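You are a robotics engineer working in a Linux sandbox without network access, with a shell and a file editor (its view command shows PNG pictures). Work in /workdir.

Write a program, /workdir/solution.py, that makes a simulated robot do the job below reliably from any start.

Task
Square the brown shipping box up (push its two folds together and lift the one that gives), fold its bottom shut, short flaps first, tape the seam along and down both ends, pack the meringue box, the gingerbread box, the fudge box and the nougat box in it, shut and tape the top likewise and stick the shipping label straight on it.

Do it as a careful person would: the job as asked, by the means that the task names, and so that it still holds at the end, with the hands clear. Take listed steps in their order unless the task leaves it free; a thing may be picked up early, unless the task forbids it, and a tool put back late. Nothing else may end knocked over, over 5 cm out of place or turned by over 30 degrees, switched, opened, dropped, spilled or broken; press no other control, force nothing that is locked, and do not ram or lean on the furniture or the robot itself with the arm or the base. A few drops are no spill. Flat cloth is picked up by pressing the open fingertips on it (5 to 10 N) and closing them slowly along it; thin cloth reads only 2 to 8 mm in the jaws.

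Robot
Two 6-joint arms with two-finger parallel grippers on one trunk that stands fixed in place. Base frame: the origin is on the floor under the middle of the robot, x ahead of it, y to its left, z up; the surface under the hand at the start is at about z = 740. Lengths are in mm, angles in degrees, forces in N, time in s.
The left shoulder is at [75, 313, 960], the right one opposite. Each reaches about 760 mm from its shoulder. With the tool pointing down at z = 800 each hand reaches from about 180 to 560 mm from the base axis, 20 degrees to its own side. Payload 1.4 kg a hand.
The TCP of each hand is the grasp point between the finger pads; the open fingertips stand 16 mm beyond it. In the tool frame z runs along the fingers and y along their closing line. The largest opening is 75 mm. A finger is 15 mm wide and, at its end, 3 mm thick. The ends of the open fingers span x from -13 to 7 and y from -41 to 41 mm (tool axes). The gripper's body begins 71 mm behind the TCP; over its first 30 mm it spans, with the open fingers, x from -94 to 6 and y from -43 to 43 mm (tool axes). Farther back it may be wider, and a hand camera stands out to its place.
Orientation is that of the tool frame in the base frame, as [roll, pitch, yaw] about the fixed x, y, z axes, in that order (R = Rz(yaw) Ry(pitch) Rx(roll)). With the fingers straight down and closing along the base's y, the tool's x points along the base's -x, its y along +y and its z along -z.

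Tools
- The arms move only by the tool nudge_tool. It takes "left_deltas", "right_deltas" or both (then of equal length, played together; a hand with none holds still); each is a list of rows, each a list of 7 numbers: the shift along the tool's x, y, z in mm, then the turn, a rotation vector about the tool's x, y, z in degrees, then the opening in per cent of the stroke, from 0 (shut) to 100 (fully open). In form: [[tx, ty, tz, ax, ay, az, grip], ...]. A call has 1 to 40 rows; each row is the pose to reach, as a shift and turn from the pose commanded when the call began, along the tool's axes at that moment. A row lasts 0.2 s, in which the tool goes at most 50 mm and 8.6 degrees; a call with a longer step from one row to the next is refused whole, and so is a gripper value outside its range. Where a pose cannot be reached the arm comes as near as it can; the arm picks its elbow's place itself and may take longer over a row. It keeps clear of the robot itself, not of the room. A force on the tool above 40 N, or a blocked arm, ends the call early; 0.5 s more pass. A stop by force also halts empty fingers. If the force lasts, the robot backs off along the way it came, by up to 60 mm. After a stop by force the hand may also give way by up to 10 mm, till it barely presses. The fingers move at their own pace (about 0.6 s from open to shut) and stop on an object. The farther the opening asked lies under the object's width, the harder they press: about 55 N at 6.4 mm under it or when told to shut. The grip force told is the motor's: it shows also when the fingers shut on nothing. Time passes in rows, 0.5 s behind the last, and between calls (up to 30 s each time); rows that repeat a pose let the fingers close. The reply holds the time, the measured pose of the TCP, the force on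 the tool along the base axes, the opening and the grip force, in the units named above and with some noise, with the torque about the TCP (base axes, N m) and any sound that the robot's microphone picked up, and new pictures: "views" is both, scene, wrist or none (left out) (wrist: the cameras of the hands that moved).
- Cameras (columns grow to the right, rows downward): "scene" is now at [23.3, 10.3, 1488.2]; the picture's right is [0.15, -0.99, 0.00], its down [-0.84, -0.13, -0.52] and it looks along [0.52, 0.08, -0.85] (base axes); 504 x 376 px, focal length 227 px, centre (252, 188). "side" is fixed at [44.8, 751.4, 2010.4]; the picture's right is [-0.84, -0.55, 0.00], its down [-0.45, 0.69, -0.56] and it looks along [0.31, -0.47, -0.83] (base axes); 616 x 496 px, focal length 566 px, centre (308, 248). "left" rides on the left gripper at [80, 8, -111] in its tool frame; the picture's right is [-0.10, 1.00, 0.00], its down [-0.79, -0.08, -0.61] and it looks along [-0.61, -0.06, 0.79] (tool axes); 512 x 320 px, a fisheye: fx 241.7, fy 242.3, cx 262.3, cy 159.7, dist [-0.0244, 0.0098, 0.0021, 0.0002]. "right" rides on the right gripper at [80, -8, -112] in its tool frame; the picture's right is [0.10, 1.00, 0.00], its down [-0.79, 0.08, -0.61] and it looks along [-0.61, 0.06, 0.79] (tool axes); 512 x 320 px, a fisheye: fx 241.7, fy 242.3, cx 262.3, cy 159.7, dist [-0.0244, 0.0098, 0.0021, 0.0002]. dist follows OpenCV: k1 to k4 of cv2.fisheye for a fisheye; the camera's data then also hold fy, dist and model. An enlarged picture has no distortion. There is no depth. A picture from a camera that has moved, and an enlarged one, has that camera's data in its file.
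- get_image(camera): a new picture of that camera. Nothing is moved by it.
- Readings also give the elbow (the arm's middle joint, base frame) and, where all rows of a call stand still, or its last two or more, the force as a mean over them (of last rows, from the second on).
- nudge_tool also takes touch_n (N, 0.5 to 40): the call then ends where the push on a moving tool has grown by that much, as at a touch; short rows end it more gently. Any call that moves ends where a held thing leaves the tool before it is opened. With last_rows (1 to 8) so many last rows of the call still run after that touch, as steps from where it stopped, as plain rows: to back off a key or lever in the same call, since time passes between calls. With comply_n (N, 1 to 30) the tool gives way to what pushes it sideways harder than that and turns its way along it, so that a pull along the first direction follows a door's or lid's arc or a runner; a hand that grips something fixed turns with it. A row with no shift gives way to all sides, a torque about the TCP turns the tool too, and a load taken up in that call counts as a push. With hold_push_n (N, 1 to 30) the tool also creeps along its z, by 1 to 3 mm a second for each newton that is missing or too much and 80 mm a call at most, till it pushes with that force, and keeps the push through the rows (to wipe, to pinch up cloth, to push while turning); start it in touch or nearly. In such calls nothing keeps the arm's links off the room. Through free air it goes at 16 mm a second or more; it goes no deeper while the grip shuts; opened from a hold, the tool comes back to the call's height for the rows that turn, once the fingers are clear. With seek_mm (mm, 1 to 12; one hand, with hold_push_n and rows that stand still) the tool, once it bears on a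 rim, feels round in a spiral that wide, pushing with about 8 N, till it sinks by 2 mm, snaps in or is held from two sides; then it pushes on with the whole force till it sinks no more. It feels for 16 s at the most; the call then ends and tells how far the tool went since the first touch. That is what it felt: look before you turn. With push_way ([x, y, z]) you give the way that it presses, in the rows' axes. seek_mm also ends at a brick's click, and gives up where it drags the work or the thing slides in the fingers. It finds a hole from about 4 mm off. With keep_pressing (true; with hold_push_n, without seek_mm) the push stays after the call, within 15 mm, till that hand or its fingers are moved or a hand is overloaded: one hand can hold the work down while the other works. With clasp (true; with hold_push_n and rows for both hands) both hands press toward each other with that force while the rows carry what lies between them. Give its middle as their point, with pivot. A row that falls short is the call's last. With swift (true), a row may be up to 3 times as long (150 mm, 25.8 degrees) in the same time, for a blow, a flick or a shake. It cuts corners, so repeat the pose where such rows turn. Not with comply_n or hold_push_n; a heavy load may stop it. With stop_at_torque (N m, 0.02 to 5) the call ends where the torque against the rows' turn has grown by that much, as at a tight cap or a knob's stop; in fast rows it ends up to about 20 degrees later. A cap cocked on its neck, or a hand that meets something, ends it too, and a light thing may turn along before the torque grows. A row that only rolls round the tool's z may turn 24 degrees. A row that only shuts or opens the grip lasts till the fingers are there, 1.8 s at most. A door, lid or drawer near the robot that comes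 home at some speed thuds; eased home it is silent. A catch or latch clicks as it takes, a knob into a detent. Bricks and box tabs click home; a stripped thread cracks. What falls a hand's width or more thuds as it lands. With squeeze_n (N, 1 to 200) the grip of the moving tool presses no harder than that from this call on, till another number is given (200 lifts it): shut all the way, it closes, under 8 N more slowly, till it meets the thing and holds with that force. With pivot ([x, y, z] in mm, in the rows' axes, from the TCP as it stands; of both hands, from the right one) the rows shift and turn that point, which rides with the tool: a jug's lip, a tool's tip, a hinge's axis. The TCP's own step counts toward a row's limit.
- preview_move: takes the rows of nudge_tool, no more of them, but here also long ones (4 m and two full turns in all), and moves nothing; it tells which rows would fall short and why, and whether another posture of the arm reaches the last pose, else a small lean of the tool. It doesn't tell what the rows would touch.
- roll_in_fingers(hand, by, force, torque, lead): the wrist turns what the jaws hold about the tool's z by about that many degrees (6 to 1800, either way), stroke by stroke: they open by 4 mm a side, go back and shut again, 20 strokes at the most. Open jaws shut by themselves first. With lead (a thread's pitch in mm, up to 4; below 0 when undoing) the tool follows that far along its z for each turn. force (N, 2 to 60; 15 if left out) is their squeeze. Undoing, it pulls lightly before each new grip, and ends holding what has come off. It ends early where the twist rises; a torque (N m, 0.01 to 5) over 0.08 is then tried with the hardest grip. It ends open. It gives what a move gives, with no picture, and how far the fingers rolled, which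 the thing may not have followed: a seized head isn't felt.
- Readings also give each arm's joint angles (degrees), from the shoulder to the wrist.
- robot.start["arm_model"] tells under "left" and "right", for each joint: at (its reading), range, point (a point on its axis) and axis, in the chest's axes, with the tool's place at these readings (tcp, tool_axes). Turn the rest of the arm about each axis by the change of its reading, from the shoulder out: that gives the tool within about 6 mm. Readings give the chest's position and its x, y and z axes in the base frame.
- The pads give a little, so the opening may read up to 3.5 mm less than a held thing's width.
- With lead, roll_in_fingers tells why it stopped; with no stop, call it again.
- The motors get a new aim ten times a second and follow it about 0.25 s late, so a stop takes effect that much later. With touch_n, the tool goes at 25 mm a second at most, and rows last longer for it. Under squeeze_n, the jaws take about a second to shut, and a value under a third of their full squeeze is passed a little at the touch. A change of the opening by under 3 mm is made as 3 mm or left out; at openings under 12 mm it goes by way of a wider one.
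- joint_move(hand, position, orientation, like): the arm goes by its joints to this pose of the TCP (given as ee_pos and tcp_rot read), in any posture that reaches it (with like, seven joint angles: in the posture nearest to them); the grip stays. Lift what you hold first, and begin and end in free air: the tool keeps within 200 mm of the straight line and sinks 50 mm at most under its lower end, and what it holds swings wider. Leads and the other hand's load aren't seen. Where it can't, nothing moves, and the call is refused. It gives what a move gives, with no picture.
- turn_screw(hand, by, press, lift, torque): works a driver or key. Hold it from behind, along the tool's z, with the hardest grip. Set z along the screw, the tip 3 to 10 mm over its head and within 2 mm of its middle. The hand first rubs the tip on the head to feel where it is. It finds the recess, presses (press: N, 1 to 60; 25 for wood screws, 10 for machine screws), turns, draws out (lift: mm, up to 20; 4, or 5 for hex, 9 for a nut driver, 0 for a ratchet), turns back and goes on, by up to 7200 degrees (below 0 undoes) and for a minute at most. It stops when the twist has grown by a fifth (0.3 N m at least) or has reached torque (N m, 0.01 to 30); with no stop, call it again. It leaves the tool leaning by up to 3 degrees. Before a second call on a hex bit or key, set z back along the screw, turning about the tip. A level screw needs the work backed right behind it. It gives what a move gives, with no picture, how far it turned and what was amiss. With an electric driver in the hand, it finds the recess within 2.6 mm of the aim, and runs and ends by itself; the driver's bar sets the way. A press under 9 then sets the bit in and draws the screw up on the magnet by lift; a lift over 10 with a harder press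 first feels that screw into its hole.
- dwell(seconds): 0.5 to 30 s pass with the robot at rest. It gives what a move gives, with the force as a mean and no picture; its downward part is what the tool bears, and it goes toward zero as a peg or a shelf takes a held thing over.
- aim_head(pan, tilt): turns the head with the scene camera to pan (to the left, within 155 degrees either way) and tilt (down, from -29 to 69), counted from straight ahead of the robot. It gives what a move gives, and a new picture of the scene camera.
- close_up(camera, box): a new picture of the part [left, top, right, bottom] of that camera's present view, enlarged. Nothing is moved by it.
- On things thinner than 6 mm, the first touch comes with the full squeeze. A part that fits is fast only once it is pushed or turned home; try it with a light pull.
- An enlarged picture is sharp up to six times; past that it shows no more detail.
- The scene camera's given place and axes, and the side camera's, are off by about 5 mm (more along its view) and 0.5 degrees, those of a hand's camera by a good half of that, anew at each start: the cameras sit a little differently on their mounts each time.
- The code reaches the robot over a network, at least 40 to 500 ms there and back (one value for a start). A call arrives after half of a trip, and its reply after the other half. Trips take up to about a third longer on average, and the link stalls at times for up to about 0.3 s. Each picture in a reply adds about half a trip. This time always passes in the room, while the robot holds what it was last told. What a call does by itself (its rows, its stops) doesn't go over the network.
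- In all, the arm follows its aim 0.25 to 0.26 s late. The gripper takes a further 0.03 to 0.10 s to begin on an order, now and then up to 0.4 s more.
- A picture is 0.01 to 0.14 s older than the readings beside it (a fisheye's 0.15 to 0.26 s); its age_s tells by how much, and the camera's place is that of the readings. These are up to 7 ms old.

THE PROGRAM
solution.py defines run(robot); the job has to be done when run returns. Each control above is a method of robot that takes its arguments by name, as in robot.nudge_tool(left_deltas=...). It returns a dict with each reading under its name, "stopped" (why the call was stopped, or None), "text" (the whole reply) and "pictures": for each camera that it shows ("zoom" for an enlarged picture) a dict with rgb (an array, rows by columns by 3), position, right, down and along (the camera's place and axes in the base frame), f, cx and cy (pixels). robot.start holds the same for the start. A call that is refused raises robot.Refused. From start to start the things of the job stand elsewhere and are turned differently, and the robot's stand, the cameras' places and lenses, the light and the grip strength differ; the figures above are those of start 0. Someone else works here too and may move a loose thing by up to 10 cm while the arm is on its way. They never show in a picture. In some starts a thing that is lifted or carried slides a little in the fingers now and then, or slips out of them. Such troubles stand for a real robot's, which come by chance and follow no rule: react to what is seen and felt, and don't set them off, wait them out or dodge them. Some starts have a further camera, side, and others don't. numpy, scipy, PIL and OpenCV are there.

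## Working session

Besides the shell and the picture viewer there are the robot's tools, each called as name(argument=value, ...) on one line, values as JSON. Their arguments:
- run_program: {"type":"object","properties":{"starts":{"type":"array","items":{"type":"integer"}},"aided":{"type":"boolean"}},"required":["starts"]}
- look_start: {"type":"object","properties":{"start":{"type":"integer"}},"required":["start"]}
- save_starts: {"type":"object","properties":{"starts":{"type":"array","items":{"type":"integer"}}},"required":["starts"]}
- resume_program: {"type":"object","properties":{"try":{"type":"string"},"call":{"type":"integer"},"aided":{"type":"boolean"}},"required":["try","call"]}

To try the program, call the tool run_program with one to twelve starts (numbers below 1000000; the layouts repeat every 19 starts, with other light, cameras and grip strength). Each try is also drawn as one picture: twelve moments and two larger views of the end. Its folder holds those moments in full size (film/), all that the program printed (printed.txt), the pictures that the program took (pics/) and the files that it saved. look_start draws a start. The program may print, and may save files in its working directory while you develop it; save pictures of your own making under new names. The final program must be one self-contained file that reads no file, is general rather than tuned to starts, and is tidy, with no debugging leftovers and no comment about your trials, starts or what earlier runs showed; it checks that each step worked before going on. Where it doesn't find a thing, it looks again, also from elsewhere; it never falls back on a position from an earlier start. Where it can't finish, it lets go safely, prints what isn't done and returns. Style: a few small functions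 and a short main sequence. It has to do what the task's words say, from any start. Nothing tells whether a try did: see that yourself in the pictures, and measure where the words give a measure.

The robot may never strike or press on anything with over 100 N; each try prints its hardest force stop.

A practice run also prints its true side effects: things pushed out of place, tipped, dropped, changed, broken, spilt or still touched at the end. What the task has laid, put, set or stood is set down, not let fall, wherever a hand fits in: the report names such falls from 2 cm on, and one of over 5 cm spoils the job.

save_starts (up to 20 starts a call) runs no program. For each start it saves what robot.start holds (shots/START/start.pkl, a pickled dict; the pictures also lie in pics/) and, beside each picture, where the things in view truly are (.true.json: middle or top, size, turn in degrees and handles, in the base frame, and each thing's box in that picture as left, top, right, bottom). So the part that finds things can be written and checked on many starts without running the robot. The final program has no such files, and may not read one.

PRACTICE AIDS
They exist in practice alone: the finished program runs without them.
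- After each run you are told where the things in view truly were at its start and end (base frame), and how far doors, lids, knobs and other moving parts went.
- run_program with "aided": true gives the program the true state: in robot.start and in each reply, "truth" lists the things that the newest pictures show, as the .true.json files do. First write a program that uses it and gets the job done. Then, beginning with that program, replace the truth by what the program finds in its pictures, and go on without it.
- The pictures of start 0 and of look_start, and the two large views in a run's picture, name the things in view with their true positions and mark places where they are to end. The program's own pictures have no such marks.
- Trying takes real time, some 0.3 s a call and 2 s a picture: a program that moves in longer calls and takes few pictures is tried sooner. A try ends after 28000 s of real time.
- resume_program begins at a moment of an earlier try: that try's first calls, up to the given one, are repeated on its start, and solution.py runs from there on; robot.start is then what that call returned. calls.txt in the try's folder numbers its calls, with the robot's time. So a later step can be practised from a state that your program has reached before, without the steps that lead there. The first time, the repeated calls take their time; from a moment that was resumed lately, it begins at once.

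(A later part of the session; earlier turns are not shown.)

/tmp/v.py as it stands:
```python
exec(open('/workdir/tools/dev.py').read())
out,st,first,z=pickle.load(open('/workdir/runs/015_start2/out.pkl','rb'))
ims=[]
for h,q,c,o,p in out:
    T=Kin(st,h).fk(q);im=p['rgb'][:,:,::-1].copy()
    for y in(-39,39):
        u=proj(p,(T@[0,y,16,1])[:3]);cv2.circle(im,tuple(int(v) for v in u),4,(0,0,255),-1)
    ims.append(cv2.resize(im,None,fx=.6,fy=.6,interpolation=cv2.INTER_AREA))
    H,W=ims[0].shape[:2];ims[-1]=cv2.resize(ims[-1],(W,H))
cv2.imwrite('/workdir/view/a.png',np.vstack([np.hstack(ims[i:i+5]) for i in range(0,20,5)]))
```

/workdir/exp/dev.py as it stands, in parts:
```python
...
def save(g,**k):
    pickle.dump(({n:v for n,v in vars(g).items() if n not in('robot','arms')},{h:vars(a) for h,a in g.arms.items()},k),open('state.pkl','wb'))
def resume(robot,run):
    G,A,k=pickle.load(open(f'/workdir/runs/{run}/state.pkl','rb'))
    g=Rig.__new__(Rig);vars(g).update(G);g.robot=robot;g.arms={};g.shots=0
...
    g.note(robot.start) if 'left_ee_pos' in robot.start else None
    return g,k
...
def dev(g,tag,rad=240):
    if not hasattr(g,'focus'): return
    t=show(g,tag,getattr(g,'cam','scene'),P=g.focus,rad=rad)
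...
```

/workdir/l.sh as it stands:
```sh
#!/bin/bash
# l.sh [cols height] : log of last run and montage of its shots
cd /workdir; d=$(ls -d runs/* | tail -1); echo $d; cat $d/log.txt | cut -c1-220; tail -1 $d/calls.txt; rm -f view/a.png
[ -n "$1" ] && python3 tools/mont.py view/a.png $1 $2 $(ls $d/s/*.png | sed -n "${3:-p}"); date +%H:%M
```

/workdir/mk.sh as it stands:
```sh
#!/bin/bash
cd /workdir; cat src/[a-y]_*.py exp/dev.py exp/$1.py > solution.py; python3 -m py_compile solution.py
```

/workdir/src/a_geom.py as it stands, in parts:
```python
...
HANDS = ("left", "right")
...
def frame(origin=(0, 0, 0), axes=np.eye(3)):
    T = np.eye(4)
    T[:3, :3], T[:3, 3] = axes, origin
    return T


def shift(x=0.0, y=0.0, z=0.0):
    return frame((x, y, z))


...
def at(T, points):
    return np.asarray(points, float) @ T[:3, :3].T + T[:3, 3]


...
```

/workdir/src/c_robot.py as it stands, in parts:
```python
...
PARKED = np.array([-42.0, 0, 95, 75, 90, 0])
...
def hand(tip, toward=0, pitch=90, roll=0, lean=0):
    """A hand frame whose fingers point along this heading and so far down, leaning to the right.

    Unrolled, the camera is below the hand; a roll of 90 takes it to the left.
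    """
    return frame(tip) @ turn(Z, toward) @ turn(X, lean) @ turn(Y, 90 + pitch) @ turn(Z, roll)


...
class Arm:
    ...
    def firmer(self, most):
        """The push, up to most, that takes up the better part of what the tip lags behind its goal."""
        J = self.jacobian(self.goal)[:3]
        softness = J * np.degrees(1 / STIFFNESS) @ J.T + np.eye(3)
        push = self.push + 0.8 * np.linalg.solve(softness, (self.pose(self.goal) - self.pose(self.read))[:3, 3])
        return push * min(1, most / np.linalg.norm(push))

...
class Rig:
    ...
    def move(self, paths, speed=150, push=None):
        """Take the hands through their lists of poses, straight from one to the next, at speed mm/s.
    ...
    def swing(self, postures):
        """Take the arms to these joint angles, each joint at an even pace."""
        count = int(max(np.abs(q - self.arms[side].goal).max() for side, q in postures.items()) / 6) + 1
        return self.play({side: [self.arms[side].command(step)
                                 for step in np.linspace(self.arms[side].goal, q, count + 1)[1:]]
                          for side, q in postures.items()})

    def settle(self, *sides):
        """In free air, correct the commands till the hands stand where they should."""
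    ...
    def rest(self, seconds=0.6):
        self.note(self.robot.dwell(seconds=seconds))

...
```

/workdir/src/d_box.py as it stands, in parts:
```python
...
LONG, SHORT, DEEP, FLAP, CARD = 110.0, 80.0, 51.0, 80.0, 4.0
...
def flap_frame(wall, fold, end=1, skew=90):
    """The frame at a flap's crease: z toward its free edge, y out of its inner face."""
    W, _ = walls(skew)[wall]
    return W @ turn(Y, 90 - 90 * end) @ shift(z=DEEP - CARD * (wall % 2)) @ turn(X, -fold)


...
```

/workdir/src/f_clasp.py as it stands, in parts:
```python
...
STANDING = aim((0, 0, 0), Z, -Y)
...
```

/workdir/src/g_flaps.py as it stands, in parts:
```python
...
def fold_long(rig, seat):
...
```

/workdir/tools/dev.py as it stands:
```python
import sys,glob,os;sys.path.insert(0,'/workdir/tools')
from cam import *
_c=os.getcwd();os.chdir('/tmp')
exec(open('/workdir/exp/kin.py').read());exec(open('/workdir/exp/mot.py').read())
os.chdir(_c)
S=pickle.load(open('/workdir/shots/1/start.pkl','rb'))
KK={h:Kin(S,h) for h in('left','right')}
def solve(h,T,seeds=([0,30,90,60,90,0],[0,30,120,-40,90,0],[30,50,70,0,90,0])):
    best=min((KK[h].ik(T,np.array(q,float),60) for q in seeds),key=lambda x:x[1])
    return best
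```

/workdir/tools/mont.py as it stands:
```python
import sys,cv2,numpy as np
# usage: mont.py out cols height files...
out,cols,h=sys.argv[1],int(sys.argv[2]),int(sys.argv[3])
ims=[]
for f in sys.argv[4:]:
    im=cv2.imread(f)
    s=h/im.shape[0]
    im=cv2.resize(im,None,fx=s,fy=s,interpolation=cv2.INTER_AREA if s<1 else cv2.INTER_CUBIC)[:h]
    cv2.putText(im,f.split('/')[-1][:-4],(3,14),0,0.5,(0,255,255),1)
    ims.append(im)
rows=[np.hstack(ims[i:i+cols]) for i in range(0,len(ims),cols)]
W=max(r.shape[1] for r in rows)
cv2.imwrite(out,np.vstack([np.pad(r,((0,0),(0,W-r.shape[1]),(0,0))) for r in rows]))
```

```bash
cd /workdir && cat src/d_box.py src/e_square.py src/f_clasp.py src/g_flaps.py exp/dev.py exp/e21.py
```

```text
# ---------------------------------------------------------------- the box

# The box's frame: x along the seam, y across it, z out of the end that is worked on.
LONG, SHORT, DEEP, FLAP, CARD = 110.0, 80.0, 51.0, 80.0, 4.0


def walls(skew=90):
    """The frames of front, right, back and left wall (y inward), with their half widths."""
    lean = SHORT * np.array([cos(skew), sin(skew), 0])
    return [(frame(-lean), LONG), (shift(LONG) @ turn(Z, skew), SHORT),
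            (frame(lean) @ turn(Z, 180), LONG), (shift(-LONG) @ turn(Z, 180 + skew), SHORT)]


def flap_frame(wall, fold, end=1, skew=90):
    """The frame at a flap's crease: z toward its free edge, y out of its inner face."""
    W, _ = walls(skew)[wall]
    return W @ turn(Y, 90 - 90 * end) @ shift(z=DEEP - CARD * (wall % 2)) @ turn(X, -fold)


def flap_block(wall, fold, end=1, skew=90):
    half = walls()[wall][1] - CARD
    return block(flap_frame(wall, fold, end, skew), (-half, -CARD, 0), (half, 0, FLAP))


def box_blocks(near=(0,) * 4, far=(0,) * 4, skew=90):
    """The box's panels, with the flaps of its two ends folded by these angles."""
    panels = [block(W, (-half, -CARD, -DEEP + CARD * (i % 2)), (half, 0, DEEP - CARD * (i % 2)))
              for i, (W, half) in enumerate(walls(skew))]
    return panels + [flap_block(i, folds[i], end, skew) for end, folds in ((1, near), (-1, far)) for i in range(4)]



# ---------------------------------------------------------------- squaring up

# A bench frame lies on the table under the flat box: x away from the robot, y toward the left fold.
FOLD, SLOT, JAW = LONG + SHORT, LONG - SHORT, 37.5


def lying(skew):
    """The frame of the box in a bench frame under the middle of its front wall."""
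    return aim((0, -SHORT * cos(skew), CARD + SHORT * sin(skew)), -X, -Y)


def find_flat(rig, bench, radius, spread):
    model = box_blocks(skew=3)
    mount = shift(y=SHORT) @ lying(3)
    T, fit = locate(Edges(rig.look(bench[:3, 3], radius)), block_edges(model), bench @ mount,
                    (spread[0], 0, spread[0], 0, spread[1], 0), model, rig.blocks())
    log("flat", (T @ inv(mount))[:3, 3], fit)
    return T @ inv(mount)


def prise(rig, bench):
    """Spread the fingers in the slot between two flaps and lift, so that the folds leave their dead centre."""
    along = -68 if bench[0, 3] > 385 else 64
    pose = lambda y, z: bench @ hand((along, y, z), pitch=87)
    tip = lambda: at(inv(bench), rig.pose("left")[:3, 3])
    rig.move({"left": [pose(SLOT, 130), pose(SLOT, 30)]})
    drift = 0
    for y in SLOT + np.array([0, 2, -2, 4, -4, 1, -1, 6, -6]):
        rig.move({"left": pose(y - drift, 22)}, speed=40)
        rig.settle("left")
        rig.move({"left": pose(y - drift, 0)}, speed=30)
        rig.rest()
        log("hop", y, tip())
        if tip()[2] < 7.5:
            break
        drift += 0.7 * (tip()[1] - y)
    else:
        return
    y = tip()[1]
    rig.move({"left": pose(y, 5)})
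    rig.grip({"left": 14})
    rig.move({"left": [pose(y, 50), pose(y + 5, 100)]}, speed=50)
    rig.rest(6)
    dev(rig, "lifted")
    rig.grip({"left": 0})
    for z in range(110, 190, 10):
        dev(rig, "z%d %.1f %.1f" % (z, rig.opening("left"), rig.last["left_gripper_force"]))
        if rig.last["left_gripper_force"] > 10:
            break
        rig.move({"left": pose(y + 5, z)}, speed=50)
        rig.rest(3)
    rig.move({"left": pose(y + 60, 170)})


def erect(rig, bench, over=152):
    """Push the folds together, lift the right one and take it past square, since the card springs back."""
    def slide(skew):
        return 2 * SHORT * (1 - cos(min(skew, 85)))

    def stop(skew, pitch):
        tip = (-15, FOLD + 2 - slide(skew), np.interp(skew, (15, 30), (-3, 8)))
        return bench @ hand(tip, pitch=pitch, lean=-np.interp(skew, (20, 85, 115), (0, 33, 53)))

    def fork(skew, pitch):
        fold = np.array([-15, -SLOT - slide(skew) - 2 * SHORT * cos(skew), 2 * SHORT * sin(skew) + 2 * CARD])
        behind = np.interp(skew, (3, 90, 120, 152), (2, 3, 11, 24))
        return bench @ hand(fold - (0, behind, 15), pitch=pitch, lean=22) @ shift(y=20)

    pitches = (85, 78, 70, 62, 54, 92)
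    a = rig.easiest("left", pitches, lambda pitch: [stop(skew, pitch) for skew in (3, 55, 115)])
    b = rig.easiest("right", pitches, lambda pitch: [fork(skew, pitch) for skew in (3, 90, over)])
    left = bench[:3, 1]
    out = {"left": frame(9 * left) @ stop(3, a), "right": frame(-9 * left) @ fork(3, b)}
    rig.grip({"left": 0, "right": 40})
    rig.move({side: [shift(z=140) @ T, shift(z=25) @ T] for side, T in out.items()})
    rig.settle(*HANDS)
    rig.move({side: shift(z=-3) @ T for side, T in out.items()}, speed=40)
    rig.rest()
    dev(rig, "down")
    rig.move({"left": stop(3, a), "right": fork(3, b)}, push={"left": -4 * left - 2 * Z, "right": 4 * left})
    dev(rig, "squeeze")
    for skew, ahead, down in ((12, 4, 0), (25, 4, 0.5), (40, 4, 1), (55, 4, 1.5), (70, 4, 2), (85, 4, 3),
                              (100, 4, 4), (115, 3, 6)):
        rig.move({"left": stop(skew, a), "right": fork(skew, b)}, speed=60,
                 push={"left": -ahead * left, "right": ahead * left - down * Z})
        dev(rig, "th%d" % skew)
    rig.move({"right": fork(115, b)}, push={"right": left - 7 * Z})
    dev(rig, "top")
    rig.move({"left": [frame(30 * left) @ stop(115, a), frame(110 * left + 130 * Z) @ stop(100, a)]},
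             push={"left": np.zeros(3)})
    dev(rig, "leftoff")
    for skew, down in ((125, 5), (140, 3), (over, 2.5)):
        rig.move({"right": fork(skew, b)}, speed=60, push={"right": 0.5 * left - down * Z})
        dev(rig, "th%d" % skew)
    rig.rest(18)
    dev(rig, "held")
    rig.move({"right": [fork(skew, b) for skew in (140, 125, 110)]}, speed=60, push={"right": np.zeros(3)})
    dev(rig, "back")
    rig.move({"right": [fork(95, b), frame(40 * Z - 40 * left) @ fork(90, b)]}, speed=60)
    dev(rig, "free")

# ---------------------------------------------------------------- moving the box

# A seat is a level frame at the box's middle: y along the seam, x away from the robot.
WAYS = {"left": 1, "right": -1}
STANDING = aim((0, 0, 0), Z, -Y)


def clasping(seat, tilt, gap=0):
    """Both hands with their shut tips at the middle of the box's end walls."""
    return {side: seat @ shift(y=way * (LONG + CARD + 2 + gap)) @ turn(Y, tilt) @ hand((0, 0, 0), -45 * way, 0)
            for side, way in WAYS.items()}


def squeeze(rig, seat, tilt, force, speed=80):
    rig.move(clasping(seat, tilt), speed, {side: -way * force * seat[:3, 1] for side, way in WAYS.items()})


def clasp(rig, seat, tilt):
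    rig.grip(dict.fromkeys(HANDS, 0))
    rig.move({side: [shift(z=130) @ T, T] for side, T in clasping(seat, tilt, 22).items()})
    rig.settle(*HANDS)
    squeeze(rig, seat, tilt, 0, 40)
    squeeze(rig, seat, tilt, 7)


def unclasp(rig, seat, tilt):
    squeeze(rig, seat, tilt, 0)
    rig.move(clasping(seat, tilt, 25), 60)
    rig.move({side: shift(z=130) @ T for side, T in clasping(seat, 60, 60).items()})


def upend(rig, hold, landing, sweep):
    """Lift the box by a point off its middle, so that it swings round under it, and set it down at landing.

    sweep is how far its corners lie from that point.
    """
    def over(T, height):
        return shift(z=TABLE + height - T[2, 3]) @ T

    clasp(rig, hold, 45)
    dev(rig, "clasp")
    squeeze(rig, over(between(hold, landing, 0.3), sweep - 25), 52, 7, 40)
    dev(rig, "lift")
    squeeze(rig, over(between(hold, landing, 0.6), sweep + 15), 60, 7, 30)
    dev(rig, "lift2")
    rig.rest(3)
    squeeze(rig, over(landing @ shift(-10), sweep + 12), 72, 6, 40)
    dev(rig, "turned")
    squeeze(rig, shift(z=-8) @ landing, 72, 5, 30)
    dev(rig, "down")
    unclasp(rig, shift(z=-4) @ landing, 72)
    dev(rig, "free")

# ---------------------------------------------------------------- the flaps

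OPEN, SHUT = (0,) * 4, (90,) * 4


def find_box(rig, seat, upper, lower, spread=(30, 12)):
    """The seat of the standing box, whose upper and lower flaps are folded by these angles."""
    edges, found = Edges(rig.look(seat[:3, 3] + 25 * Z, 200)), []
    for skew in (90, 86, 94):
        model = box_blocks(upper, lower, skew)
        T, fit = locate(edges, block_edges(model), seat @ STANDING, (spread[0], spread[0], 0, 0, 0, spread[1]),
                        model, rig.blocks())
        found.append((fit, skew, T @ inv(STANDING)))
        log("box", skew, T[:3, 3], round(heading(T[:3, 1]), 1), round(fit, 2))
    return max(found, key=lambda f: f[0])[2]


def fold(rig, seat, grips, angles, hold):
    """Fold two opposite flaps together, so that their pushes cancel, and hold them till the creases set.

    grips gives for each hand its wall, its place on the flap and its attitude.
    """
    def hands(angle, gap=0):
        return {side: frame(at(seat @ STANDING @ flap_frame(wall, angle), (along, -CARD - 2 - gap, radius)))
                @ frame(axes=seat[:3, :3]) @ attitude for side, (wall, along, radius, attitude) in grips.items()}

    rig.move({side: [shift(z=45) @ T, T] for side, T in hands(0, 18).items()})
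    rig.settle(*HANDS)
    dev(rig, "by")
    rig.move(hands(0), speed=40)
    for before, angle in zip(angles, angles[1:]):
        swivel = {side: turn(at(frame(axes=(seat @ STANDING @ flap_frame(wall, 0))[:3, :3]), X), before - angle)
                  for side, (wall, *_) in grips.items()}
        rig.move(hands(angle), speed=40, push={side: at(swivel[side], rig.arms[side].firmer(9)) for side in HANDS})
        log([(rig.arms[side].push, (rig.goal(side) - rig.pose(side))[:3, 3]) for side in HANDS])
        dev(rig, "f%d" % angle)
    rig.rest(hold)
    dev(rig, "held")
    rig.move(hands(angles[-1] - 40), speed=40, push=dict.fromkeys(HANDS, np.zeros(3)))
    rig.move({side: frame(way * 60 * seat[:3, 1] + 130 * Z) @ rig.goal(side) for side, way in WAYS.items()})
    dev(rig, "free")


def fold_short(rig, seat):
    fold(rig, seat, {"left": (3, 0, 58, hand((0, 0, 0), 0, 68, lean=-26)),
                     "right": (1, 0, 58, hand((0, 0, 0), 0, 60, lean=26))}, (0,10,20,30,45,60,75,90,105,120,132,136), 15)


def fold_long(rig, seat):
    fold(rig, seat, {"left": (2, 22, 58, hand((0, 0, 0), 0, 85, lean=-45)),
                     "right": (0, 22, 58, hand((0, 0, 0), 0, 65, lean=45))}, (0,10,20,30,45,60,75,88,90), 15)

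# ---- dev helpers
import pickle,os
np.set_printoptions(precision=1,suppress=True,linewidth=200)
LOG=open('log.txt','w')
def log(*a): print(*a,file=LOG,flush=True)
def things(r): return {t['name'].replace('brown shipping box','').strip():t for t in r.get('truth',[])}
def show(g,tag,cam='side',P=None,rad=230):
    if P is None: r=g.robot.get_image(camera=cam)
    else:
        p=g.side if cam=='side' else g.camera;P=np.array(P,float);size=np.array(p['rgb'].shape[1::-1])
        half=np.minimum(size/size[1]*rad*scale(p,P),size/2).astype(int);m=np.clip(project(p,P),half,size-half).astype(int)
        r=g.robot.close_up(camera=cam,box=np.r_[m-half,m+half].tolist())
    g.shots=getattr(g,'shots',0)+1;os.makedirs('s',exist_ok=True)
    cv2.imwrite('s/%02d_%s.png'%(g.shots,tag),list(r['pictures'].values())[0]['rgb'][:,:,::-1])
    t=things(r)
    log(tag,'|',' '.join(f"{''.join(w[0] for w in k.split())}={v['now']:.0f}" for k,v in sorted(t.items()) if 'now' in v and abs(v['now'])>0.6),'| in',t.get('inside',{}).get('top'),t.get('inside',{}).get('yaw'),'| box',t.get('',{}).get('centre'),t.get('',{}).get('tilt'),'| tips',g.pose('left')[:3,3],g.pose('right')[:3,3])
    return t
def save(g,**k):
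    pickle.dump(({n:v for n,v in vars(g).items() if n not in('robot','arms')},{h:vars(a) for h,a in g.arms.items()},k),open('state.pkl','wb'))
def resume(robot,run):
    G,A,k=pickle.load(open(f'/workdir/runs/{run}/state.pkl','rb'))
    g=Rig.__new__(Rig);vars(g).update(G);g.robot=robot;g.arms={};g.shots=0
    for h in A: g.arms[h]=Arm.__new__(Arm);vars(g.arms[h]).update(A[h]);g.arms[h].home=g.arms[h].chain(HOME)
    g.note(robot.start) if 'left_ee_pos' in robot.start else None
    return g,k
def lowest(T,op=0):
    return min(at(T,finger_corners(s,op))[:,2].min() for s in(-1,1))
def touch(g,h,T,op=0):
    a=g.arms[h];T=shift(z=TABLE-lowest(T,op))@T
    g.move({h:shift(z=14)@T});g.settle(h);g.move({h:shift(z=-12)@T},speed=30);g.rest()
    q=a.read-(a.goal-a.read)/6;dz=TABLE-lowest(a.pose(q),op);log('touch',h,'dz',dz,g.pose(h)[:3,3]-T[:3,3],g.last[h+'_force'])
    g.move({h:shift(z=14)@T},speed=60);a.error[8]+=dz
def st(g,h,tag=''):
    a=g.arms[h];G=g.goal(h)[:3,3]
    log(tag,h[0],'goal',G,'is',g.pose(h)[:3,3]-G,'told',a.pose(a.told)[:3,3]-G,'F',np.array(g.last[h+'_force']))
def preview(g,h,Ts):
    a=g.arms[h];base=inv(a.chain(a.told)[0]);q=a.goal;rows=[]
    for T in Ts:
        q,m=a.solve(T)
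        if m>2: return None
        D=base@a.chain(q)[0];rows.append([*D[:3,3].tolist(),*rotvec(D).tolist(),a.grip])
    return g.robot.preview_move(**{h+'_deltas':rows})
def leaning(tip,yaw,tilt,pitch):
    return turn(level(yaw),tilt,np.array(tip,float))@hand(tip,yaw,pitch)
def creep(g,h,T,n):
    A=g.goal(h)
    for i in range(n): g.move({h:between(A,T,(i+1)/n)},speed=20);g.settle(h)
def dev(g,tag,rad=240):
    if not hasattr(g,'focus'): return
    t=show(g,tag,getattr(g,'cam','scene'),P=g.focus,rad=rad)
UN=[0]
def unreach(*a):
    UN[0]+=1
    if UN[0]<4 or UN[0]%20==0: log('UNREACH',UN[0],*a)
def run(robot):
    g,k=resume(robot,'046_start1');g.focus=np.array([465,0,930.]);g.cam='scene'
    seat=find_box(g,shift(475,0,TABLE+131)@turn(Z,22),OPEN,OPEN)
    fold_short(g,seat)
    g.swing({h:PARKED for h in HANDS});dev(g,'end')
    seat=find_box(g,seat,(0,90,0,90),OPEN);save(g,seat=seat)
```

```bash
cd /workdir && ls view tools exp runs | head -150; cat tools/v.py tools/lay.py; cat shots/1/pics/*scene.true.json 2>/dev/null | head -c 5000
```

```text
exp:
dev.py
e1.py
e10.py
e11.py
e12.py
e13.py
e14.py
e15.py
e16.py
e17.py
e18.py
e19.py
e2.py
e20.py
e21.py
e3.py
e4.py
e5.py
e6.py
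e7.py
e8.py
e9.py
kin.py
mot.py
poses45.npy

runs:
002_start1
003_start1
004_start1
005_start1
006_start1
007_start1
008_start1
009_start1
010_start1
011_start1
012_start1
013_start1
013_start20
013_start39
014_start1
014_start20
015_start1
015_start2
015_start3
016_start3
017_start1
018_start1
019_start1
020_start1
021_start1
022_start1
023_start1
024_start1
025_start1
026_start1
027_start1
028_start1
029_start1
030_start1
031_start1
032_start1
033_start1
034_start1
035_start1
036_start1
037_start1
038_start1
039_start1
040_start1
041_start1
042_start1
043_start1
044_start1
045_start1
046_start1
047_start1
048_start1

tools:
cal1.py
cal2.py
cal3.py
cal4.py
cam.py
dev.py
fit.py
lay.py
mont.py
ov.py
pick.py
sheet.py
v.py

view:
a.png
import glob,pickle,sys,time,json,os
for f in sorted(glob.glob('/workdir/src/[a-y]_*.py')): exec(compile(open(f).read(),f,'exec'))
np.set_printoptions(precision=1,suppress=True,linewidth=200)
def loadpic(f):
    p=json.load(open(f[:-4]+'.json'));p={k:(np.array(v) if isinstance(v,list) else v) for k,v in p.items()};p['rgb']=cv2.imread(f)[:,:,::-1].copy();return p
def draw(p,lines,T=np.eye(4),blocks=(),im=None,k=1,col=(0,255,0)):
    if im is None: im=cv2.resize(p['rgb'][:,:,::-1],None,fx=k,fy=k,interpolation=cv2.INTER_CUBIC)
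    P,_=dotted(lines,4);P=at(T,P);P=P[~hidden(p,P,[(T@B,h) for B,h in blocks])]
    for u in (project(p,P)+.5)*k-.5:
        if 0<=u[0]<im.shape[1]-1 and 0<=u[1]<im.shape[0]-1: im[int(u[1]+.5),int(u[0]+.5)]=col
    return im
def sheet(ims,cols,f='/workdir/view/a.png'):
    H=max(i.shape[0] for i in ims);W=max(i.shape[1] for i in ims);ims=[np.pad(i,((0,H-i.shape[0]),(0,W-i.shape[1]),(0,0))) for i in ims]
    ims+=[ims[0]*0]*(-len(ims)%cols);cv2.imwrite(f,np.vstack([np.hstack(ims[i:i+cols]) for i in range(0,len(ims),cols)]))
def things(r): return {t['name'].replace('brown shipping box','').strip():t for t in r.get('truth',[])}
exec(open('/workdir/tools/v.py').read())
def log(*a): pass
FL={0:(466,5,-29),1:(478,100,0),2:(366,55,7),3:(444,-25,11),4:(378,-50,0),5:(374,-71,28),6:(359,-114,-29),7:(514,104,-13),8:(426,-157,13),9:(438,53,-34),10:(271,66,8),11:(428,50,0),12:(447,-40,16),13:(347,32,-1),14:(466,-9,17),15:(428,50,0),16:(486,-31,-4),17:(469,-58,16),18:(378,50,0)}
def truth(n):
    T={}
    for f in glob.glob(f'/workdir/shots/{n}/pics/*.true.json'):
        d=json.load(open(f))
        for t in (d if isinstance(d,list) else d['things']): T[t['name']]=t
    return T
START=pickle.load(open('/workdir/shots/1/start.pkl','rb'))
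ARM={h:Arm(START,h) for h in HANDS}
def bench(n): return shift(*FL[n][:2],TABLE)@turn(Z,FL[n][2])
{"time_s": 0.0, "things": [{"name": "meringue box", "centre": [409.0, 337.0, 761.0], "size": [100.0, 50.0, 42.0], "yaw": -169.0, "tilt": 0, "foot_top_z": [740.0, 782.0], "box": [154, 196, 175, 230]}, {"name": "brown shipping box inside", "top": [433.0, 180.0, 823.0], "size": [208.0, 148.0], "yaw": -90.0}, {"name": "gingerbread box", "centre": [401.0, 509.0, 757.0], "size": [105.0, 48.0, 34.0], "yaw": -46.0, "tilt": 0, "foot_top_z": [740.0, 774.0], "box": [95, 196, 134, 227]}, {"name": "fudge box", "centre": [491.0, -370.0, 755.0], "size": [75.0, 45.0, 30.0], "yaw": 93.0, "tilt": 0, "foot_top_z": [740.0, 770.0], "box": [361, 201, 390, 218]}, {"name": "nougat box", "centre": [379.0, -408.0, 754.0], "size": [80.0, 40.0, 28.0], "yaw": 130.0, "tilt": 0, "foot_top_z": [740.0, 768.0], "box": [379, 228, 409, 255]}, {"name": "shipping label", "centre": [583.0, 400.0, 815.0], "size": [76.0, 114.0, 0.0], "yaw": -90.0, "tilt": 0, "foot_top_z": [814.0, 816.0], "box": [142, 149, 172, 175]}, {"name": "short toadstool stem", "centre": [448.0, -570.0, 777.0], "size": [16.0, 16.0, 42.0], "yaw": -90.0, "tilt": 0, "foot_top_z": [756.0, 798.0]}, {"name": "tall toadstool stem", "centre": [498.0, -620.0, 788.0], "size": [18.0, 18.0, 65.0], "yaw": -90.0, "tilt": 0, "foot_top_z": [756.0, 821.0]}, {"name": "chocolate fir", "centre": [548.0, -570.0, 795.0], "size": [29.0, 29.0, 78.0], "yaw": -90.0, "tilt": 0, "foot_top_z": [756.0, 834.0]}, {"name": "red tape gun", "centre": [486.0, -204.0, 769.0], "size": [307.0, 125.0, 58.0], "yaw": -2.0, "tilt": 0, "foot_top_z": [740.0, 798.0], "handles": [[392.0, -218.0, 769.0]], "box": [307, 166, 344, 250]}, {"name": "short toadstool stem", "centre": [448.0, -670.0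, 777.0], "size": [16.0, 16.0, 42.0], "yaw": -90.0, "tilt": 0, "foot_top_z": [756.0, 798.0]}, {"name": "chocolate fir", "centre": [548.0, -620.0, 795.0], "size": [29.0, 29.0, 78.0], "yaw": -90.0, "tilt": 0, "foot_top_z": [756.0, 834.0]}, {"name": "cake pillar", "centre": [598.0, -570.0, 801.0], "size": [16.0, 16.0, 115.0], "yaw": -90.0, "tilt": 0, "foot_top_z": [744.0, 859.0], "box": [425, 168, 446, 187]}, {"name": "drying block", "centre": [523.0, -645.0, 754.0], "size": [200.0, 200.0, 28.0], "yaw": -90.0, "tilt": 0, "foot_top_z": [740.0, 768.0], "box": [414, 180, 502, 238]}, {"name": "chocolate fir", "centre": [548.0, -670.0, 795.0], "size": [29.0, 29.0, 78.0], "yaw": -90.0, "tilt": 0, "foot_top_z": [756.0, 834.0]}, {"name": "cake pillar", "centre": [598.0, -620.0, 801.0], "size": [16.0, 16.0, 115.0], "yaw": -90.0, "tilt": 0, "foot_top_z": [744.0, 859.0], "box": [440, 169, 462, 186]}]}
```

View /workdir/start0/pics/000_side.png

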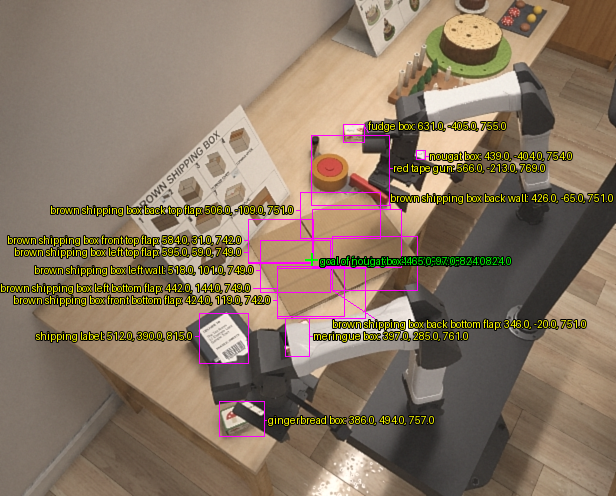

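View /workdir/start0/pics/000_scene.png

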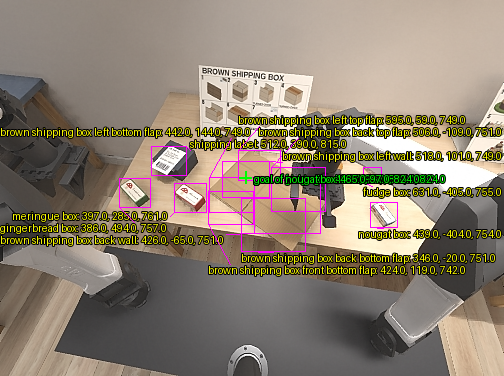

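```bash
cd /workdir
cat > exp/e22.py <<'E'
def run(robot):
    g,k=resume(robot,'048_start1');g.focus=np.array([465,0,930.]);g.cam='scene'
    seat=k['seat']
    fold_long(g,seat)
    g.swing({h:PARKED for h in HANDS});dev(g,'end')
    save(g,seat=seat)
E
./mk.sh e22
```

```text
(no output)
```

resume_program(try="048_start1", call=214, aided=true)

```text
start 1: the program ran to its end; ended at 465 s after 30 calls; force stops 0; side effects: none; picture: runs/049_start1/film.png
truly, at the start (base frame, mm): meringue box middle [409.0, 337.0, 761.0], turned -169.0 degrees; brown shipping box inside top [433.0, 180.0, 823.0], turned -90.0 degrees; gingerbread box middle [401.0, 509.0, 757.0], turned -46.0 degrees; fudge box middle [491.0, -370.0, 755.0], turned 93.0 degrees; nougat box middle [379.0, -408.0, 754.0], turned 130.0 degrees; shipping label middle [583.0, 400.0, 815.0], turned -90.0 degrees; short toadstool stem middle [448.0, -570.0, 777.0], turned -90.0 degrees; tall toadstool stem middle [498.0, -620.0, 788.0], turned -90.0 degrees; chocolate fir middle [548.0, -570.0, 795.0], turned -90.0 degrees; red tape gun middle [486.0, -204.0, 769.0], turned -2.0 degrees; short toadstool stem middle [448.0, -670.0, 777.0], turned -90.0 degrees; chocolate fir middle [548.0, -620.0, 795.0], turned -90.0 degrees; cake pillar middle [598.0, -570.0, 801.0], turned -90.0 degrees; drying block middle [523.0, -645.0, 754.0], turned -90.0 degrees; chocolate fir middle [548.0, -670.0, 795.0], turned -90.0 degrees; cake pillar middle [598.0, -620.0, 801.0], turned -90.0 degrees
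truly, at the end (base frame, mm): brown shipping box middle [361.0, -115.0, 871.0], turned -35.0 degrees; meringue box middle [409.0, 338.0, 761.0], turned -168.0 degrees; brown shipping box inside top [408.0, -48.0, 916.0], turned -35.0 degrees; gingerbread box middle [401.0, 509.0, 757.0], turned -46.0 degrees; fudge box middle [491.0, -370.0, 755.0], turned 93.0 degrees; nougat box middle [379.0, -408.0, 754.0], turned 130.0 degrees; shipping label middle [583.0, 400.0, 815.0], turned -90.0 degrees; short toadstool stem middle [448.0, -570.0, 777.0], turned -90.0 degrees; short toadstool stem middle [448.0, -670.0, 777.0], turned -90.0 degrees; tall toadstool stem middle [498.0, -620.0, 788.0], turned -90.0 degrees; chocolate fir middle [548.0, -570.0, 795.0], turned -90.0 degrees; chocolate fir middle [548.0, -620.0, 795.0], turned -90.0 degrees; drying block middle [523.0, -645.0, 754.0], turned -90.0 degrees; chocolate fir middle [548.0, -670.0, 795.0], turned -90.0 degrees; cake pillar middle [598.0, -570.0, 801.0], turned -90.0 degrees; brown shipping box front bottom flap middle [376.0, -93.0, 953.0], turned to 40.7 degrees (shut 90.0, open 0.0)
truly, parts that move: brown shipping box left bottom flap turns from 90 (shut) to 0 (open) degrees: 0.2 at the start, 0.2 to 133.9 on the way, 88.3 at the end; brown shipping box right bottom flap turns from 90 (shut) to 0 (open) degrees: 0.1 at the start, 0.1 to 133.9 on the way, 85.6 at the end; brown shipping box left wall turns from 90 (shut) to 0 (open) degrees: 93.5 at the start, 87.7 to 93.5 on the way, 88.1 at the end; brown shipping box right wall turns from 90 (shut) to 0 (open) degrees: 93.5 at the start, 87.7 to 93.5 on the way, 88.1 at the end; brown shipping box front bottom flap turns from 90 (shut) to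 0 (open) degrees: 0.6 at the start, 0.5 to 68.3 on the way, 40.7 at the end; brown shipping box back bottom flap turns from 90 (shut) to 0 (open) degrees: 0.4 at the start, 0.4 to 28.1 on the way, 10.5 at the end; brown shipping box back wall turns from 90 (shut) to 0 (open) degrees: 86.5 at the start, 86.5 to 92.3 on the way, 91.9 at the end; brown shipping box left top flap turns from 90 (shut) to 0 (open) degrees: 0 at the start, 0 to 0 on the way, 0 at the end
```

```bash
cd /workdir && ./l.sh 4 300
```

```text
runs/049_start1
by | btf=1 bw=90 ftf=1 lbf=81 lw=90 rbf=81 rw=90 | in [478.0, 6.0, 916.0] -70.0 | box [401.0, -21.0, 871.0] 90 | tips [556.7  56.9 983. ] [374.9 -51.7 983.2]
[(array([-0.7,  0.2,  1.4]), array([-8. , -5. ,  8.5])), (array([ 0.4,  0.7, -1. ]), array([ 4.5,  2.2, -4.2]))]
f10 | bbf=4 btf=1 bw=92 fbf=6 lbf=81 lw=88 rbf=81 rw=88 | in [477.0, 11.0, 916.0] -66.0 | box [402.0, -22.0, 871.0] 90 | tips [538.5  53.8 971.7] [396.7 -44.2 984.3]
[(array([-2.4, -0. ,  2.2]), array([-12. ,  -5.2,   0.4])), (array([ 1. ,  1.7, -2.2]), array([ 7. ,  1.3, -1.9]))]
f20 | bbf=6 btf=1 bw=91 fbf=9 lbf=81 lw=89 rbf=81 rw=89 | in [477.0, 9.0, 916.0] -57.0 | box [408.0, -36.0, 871.0] 90 | tips [533.   50.7 978.2] [403.6 -40.  980.5]
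[(array([-4.3, -0.4,  1.8]), array([-14.7,  -7.4,  -4.3])), (array([ 1.6,  2.3, -3.3]), array([16.7,  4.9,  8.5]))]
f30 | bbf=11 btf=1 bw=91 fbf=11 lbf=81 lw=89 rbf=81 rw=89 | in [477.0, 9.0, 916.0] -56.0 | box [409.0, -36.0, 871.0] 90 | tips [526.6  49.8 979.5] [403.1 -40.5 966.8]
[(array([-6.1, -1.2, -0.2]), array([-22.3, -11.8,  -4.7])), (array([ 3. ,  3.5, -4.2]), array([23.1,  6.5,  8.9]))]
f45 | bbf=17 btf=3 bw=90 fbf=17 ftf=-1 lbf=81 lw=90 rbf=81 rw=90 | in [480.0, 9.0, 916.0] -56.0 | box [412.0, -36.0, 871.0] 90 | tips [521.9  50.  972. ] [409.  -38.  958.4]
[(array([-8.2, -2.4, -2.9]), array([-35.5, -20.4,  -2.8])), (array([ 4.9,  4.9, -5.8]), array([27.9,  5.7, -1.3]))]
f60 | bbf=18 btf=6 bw=90 fbf=18 ftf=-4 lbf=81 lw=90 rbf=81 rw=90 | in [484.0, 12.0, 916.0] -56.0 | box [416.0, -33.0, 871.0] 90 | tips [525.3  55.3 959. ] [414.1 -33.7 957.5]
[(array([-7.5, -2.9, -4.1]), array([-45.8, -25.2,  -6.3])), (array([ 4.5,  4.5, -6.4]), array([ 31.7,   5.3, -14.2]))]
f75 | bbf=19 btf=8 bw=90 fbf=20 ftf=-6 lbf=82 lw=90 rbf=82 rw=90 | in [486.0, 14.0, 916.0] -56.0 | box [418.0, -32.0, 871.0] 90 | tips [528.7  57.7 949.1] [417.1 -31.  957.1]
[(array([-7. , -3.3, -4.5]), array([-52.5, -25.9, -15.1])), (array([ 4.1,  4.1, -6.9]), array([ 31.5,   1.9, -23.5]))]
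f88 | bbf=22 btf=11 bw=90 fbf=24 ftf=-8 lbf=83 lw=90 rbf=83 rw=90 | in [490.0, 16.0, 915.0] -56.0 | box [422.0, -30.0, 871.0] 90 | tips [532.3  57.3 945.1] [420.4 -26.5 953.6]
[(array([-7.2, -3.9, -3.7]), array([-51.5, -25.2, -15.9])), (array([ 4.8,  4.1, -6.4]), array([ 28.3,  -0.6, -24. ]))]
f90 | bbf=28 btf=11 bw=90 fbf=30 ftf=-9 lbf=85 lw=90 rbf=85 rw=90 | in [490.0, 16.0, 915.0] -56.0 | box [422.0, -29.0, 871.0] 90 | tips [531.   56.5 944. ] [423.8 -24.  952. ]
held | bbf=10 btf=-2 bw=91 fbf=68 lbf=89 lw=89 rbf=89 rtf=1 rw=89 | in [408.0, -53.0, 916.0] -36.0 | box [360.0, -120.0, 872.0] 90 | tips [440.6  17.4 905.1] [459.4 -27.5 916.6]
free | bbf=10 bw=92 fbf=41 lbf=88 lw=88 rbf=86 rw=88 | in [408.0, -48.0, 916.0] -35.0 | box [361.0, -115.0, 871.0] 90 | tips [ 481.3   91.8 1096.6] [ 458.2  -85.6 1106.9]
end | fbf=41 | in [408.0, -48.0, 916.0] -35.0 | box [361.0, -115.0, 871.0] 90 | tips [ 257.7  472.7 1000. ] [ 249.6 -494.7 1005.6]
244 464.5 s close_up
09:31
```

View /workdir/view/a.png

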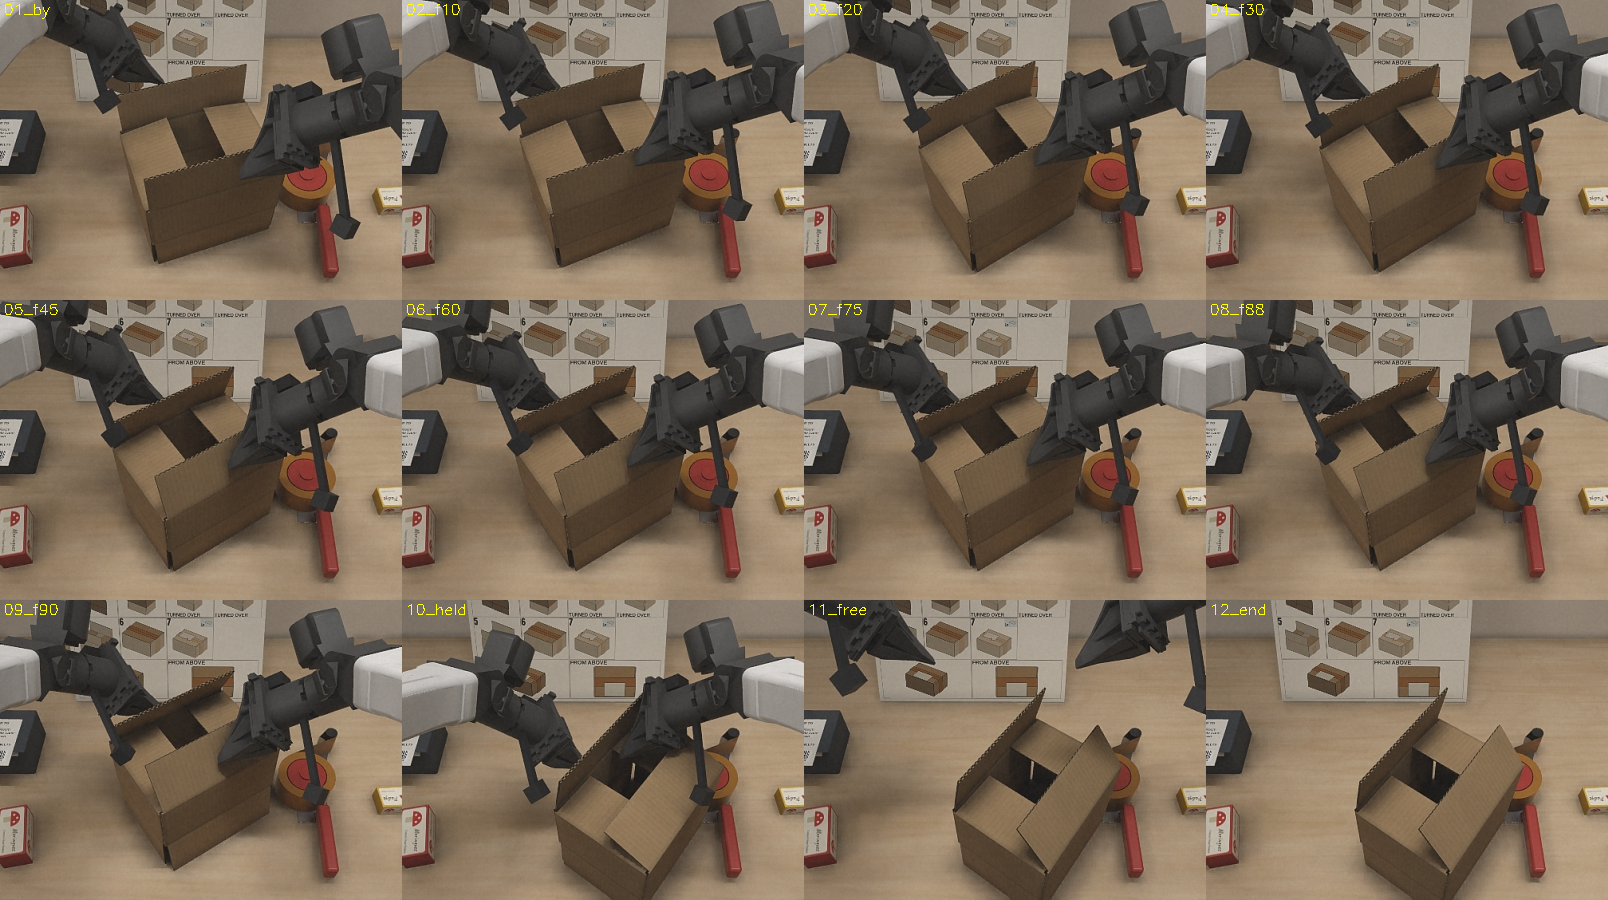

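```bash
cd /workdir
cat runs/048_start1/calls.txt | sed -n 175,214p | tr '\n' ';'; cat runs/048_start1/log.txt | cut -c1-150 | tail -22
cat > exp/e23.py <<'E'
def run(robot):
    g,k=resume(robot,'048_start1');g.focus=np.array([465,0,930.]);g.cam='scene'
    seat=k['seat']
    grips={"left": (3, 0, 62, hand((0, 0, 0), 0, 68, lean=-26)),"right": (1, 0, 62, hand((0, 0, 0), 0, 68, lean=26))}
    def hands(angle, gap=0):
        return {side: frame(at(seat @ STANDING @ flap_frame(wall, angle), (along, -CARD - 2 - gap, radius)))
                @ frame(axes=seat[:3, :3]) @ attitude for side, (wall, along, radius, attitude) in grips.items()}
    g.move({s:[shift(z=120)@T,T] for s,T in hands(80,15).items()});g.settle(*HANDS);dev(g,'by')
    for hold in (30,60):
        g.move({s:[hands(a)[s] for a in (90,105,120,135)] for s in HANDS},speed=50)
        for i in range(3):
            g.move(hands(138),push={s:g.arms[s].firmer(9) for s in HANDS})
        dev(g,'down')
        for i in range(hold//30): g.rest(30);dev(g,'held')
        g.move({s:[hands(a)[s] for a in (120,105,90,70)] for s in HANDS},speed=60,push=dict.fromkeys(HANDS,np.zeros(3)))
        dev(g,'up');g.rest(10);dev(g,'later')
E
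./mk.sh e23
```

```text
175 341.6 s nudge_tool;176 342.1 s close_up;177 342.6 s close_up;178 349.9 s nudge_tool;179 351.2 s nudge_tool;180 352.5 s nudge_tool;181 353.8 s nudge_tool;182 355.1 s nudge_tool;183 355.5 s close_up;184 357.1 s nudge_tool;185 358.8 s nudge_tool;186 359.2 s close_up;187 361.3 s nudge_tool;188 361.6 s close_up;189 363.5 s nudge_tool;190 363.9 s close_up;191 365.7 s nudge_tool;192 366.1 s close_up;193 368.0 s nudge_tool;194 368.4 s close_up;195 370.3 s nudge_tool;196 370.7 s close_up;197 372.6 s nudge_tool;198 372.9 s close_up;199 374.9 s nudge_tool;200 375.3 s close_up;201 377.1 s nudge_tool;202 377.6 s close_up;203 379.4 s nudge_tool;204 379.9 s close_up;205 381.7 s nudge_tool;206 382.1 s close_up;207 398.2 s dwell;208 398.5 s close_up;209 400.6 s nudge_tool;210 402.4 s nudge_tool;211 402.8 s close_up;212 407.1 s nudge_tool;213 407.4 s close_up;214 407.9 s close_up;[(array([ 0.5, -2.9, -2.4]), array([-1.7, -5. , -0.7])), (array([-1.9,  4. ,  0.7]), array([-3.9,  3.5,  0.5]))]
f45 | bw=88 lbf=38 lw=92 rbf=38 rw=92 | in [482.0, 3.0, 916.0] -71.0 | box [404.0, -24.0, 871.0] 90 | tips [445.4  73.  964. ] [492.6 -75.  962.7]
[(array([ 0.2, -2.9, -3.6]), array([-0.2, -4.5,  1.9])), (array([-2.3,  4.4, -0.5]), array([ 0.7,  0.2, -0.9]))]
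f60 | bw=88 lbf=57 lw=92 rbf=54 rw=92 | in [479.0, 4.0, 916.0] -71.0 | box [402.0, -23.0, 871.0] 90 | tips [447.   62.4 950.3] [484.8 -61.7 953.1]
[(array([-0.1, -2.5, -4.3]), array([ 0.5, -3.8,  4.2])), (array([-2.1,  4.2, -1.9]), array([ 3.6, -2.9, -0.6]))]
f75 | bw=88 lbf=75 lw=92 rbf=70 rw=92 | in [479.0, 4.0, 916.0] -71.0 | box [401.0, -23.0, 871.0] 90 | tips [448.6  54.9 934.6] [479.7 -51.7 939.4]
[(array([-0.6, -1.8, -4.4]), array([ 1.5, -5.1,  4.7])), (array([-1.4,  3.3, -3.1]), array([ 4.5, -4.7, -0. ]))]
f90 | bw=88 lbf=92 lw=92 rbf=85 rw=92 | in [478.0, 3.0, 916.0] -71.0 | box [401.0, -23.0, 871.0] 90 | tips [448.7  52.8 919.3] [477.6 -46.6 924.1]
[(array([-0.9, -1.3, -4.3]), array([ 3.9, -0.7,  5.9])), (array([-0.7,  1.9, -3.7]), array([ 5.2, -4.8,  4. ]))]
f105 | bw=88 lbf=107 lw=92 rbf=102 rw=92 | in [478.0, 3.0, 916.0] -71.0 | box [401.0, -23.0, 871.0] 90 | tips [446.2  48.8 902.9] [477.1 -46.8 904.8]
[(array([-1.1, -0.2, -3.7]), array([4.7, 1.5, 3.3])), (array([-0.2,  0.3, -3.3]), array([ 6.6, -8.2, -5.8]))]
f120 | bw=88 lbf=118 lw=92 rbf=106 rw=92 | in [478.0, 3.0, 916.0] -71.0 | box [401.0, -23.0, 871.0] 90 | tips [444.   50.7 890.9] [477.  -47.6 900. ]
[(array([-1. ,  0.8, -3.2]), array([6.1, 3. , 3.1])), (array([ 1.1, -1.2, -4. ]), array([ -0.4, -12.8, -18.2]))]
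f132 | bw=90 fbf=2 lbf=131 lw=90 rbf=104 rw=90 | in [479.0, 2.0, 918.0] -70.0 | box [402.0, -25.0, 873.0] 90 | tips [440.7  55.1 880.6] [485.9 -48.8 9
[(array([-0.5,  1.4, -2.8]), array([4.2, 3. , 3.1])), (array([ 1.9, -2.5, -6.1]), array([ -4.1, -11.8, -19.4]))]
f136 | bw=89 fbf=5 lbf=134 lw=91 rbf=107 rw=91 | in [480.0, 3.0, 918.0] -70.0 | box [403.0, -25.0, 873.0] 90 | tips [441.9  57.4 877.4] [490.4 -52.2 8
held | bw=89 lbf=134 lw=91 rbf=134 rw=91 | in [479.0, 4.0, 916.0] -70.0 | box [402.0, -23.0, 871.0] 90 | tips [441.1  58.5 875.2] [490.2 -65.1 874.2]
free | bw=90 lbf=81 lw=90 rbf=81 rw=90 | in [478.0, 6.0, 916.0] -70.0 | box [401.0, -21.0, 871.0] 90 | tips [ 437.1   99.5 1049.9] [ 508.3 -105.5 1057
end |  | in [478.0, 6.0, 916.0] -70.0 | box [401.0, -21.0, 871.0] 90 | tips [255.5 473.2 999.5] [ 247.8 -497.3 1002.6]
box 90 [465.8   3.4 871. ] 18.9 0.53
box 86 [467.5  -2.  871. ] 19.5 0.44
box 94 [466.5   4.9 871. ] 16.9 0.4
```

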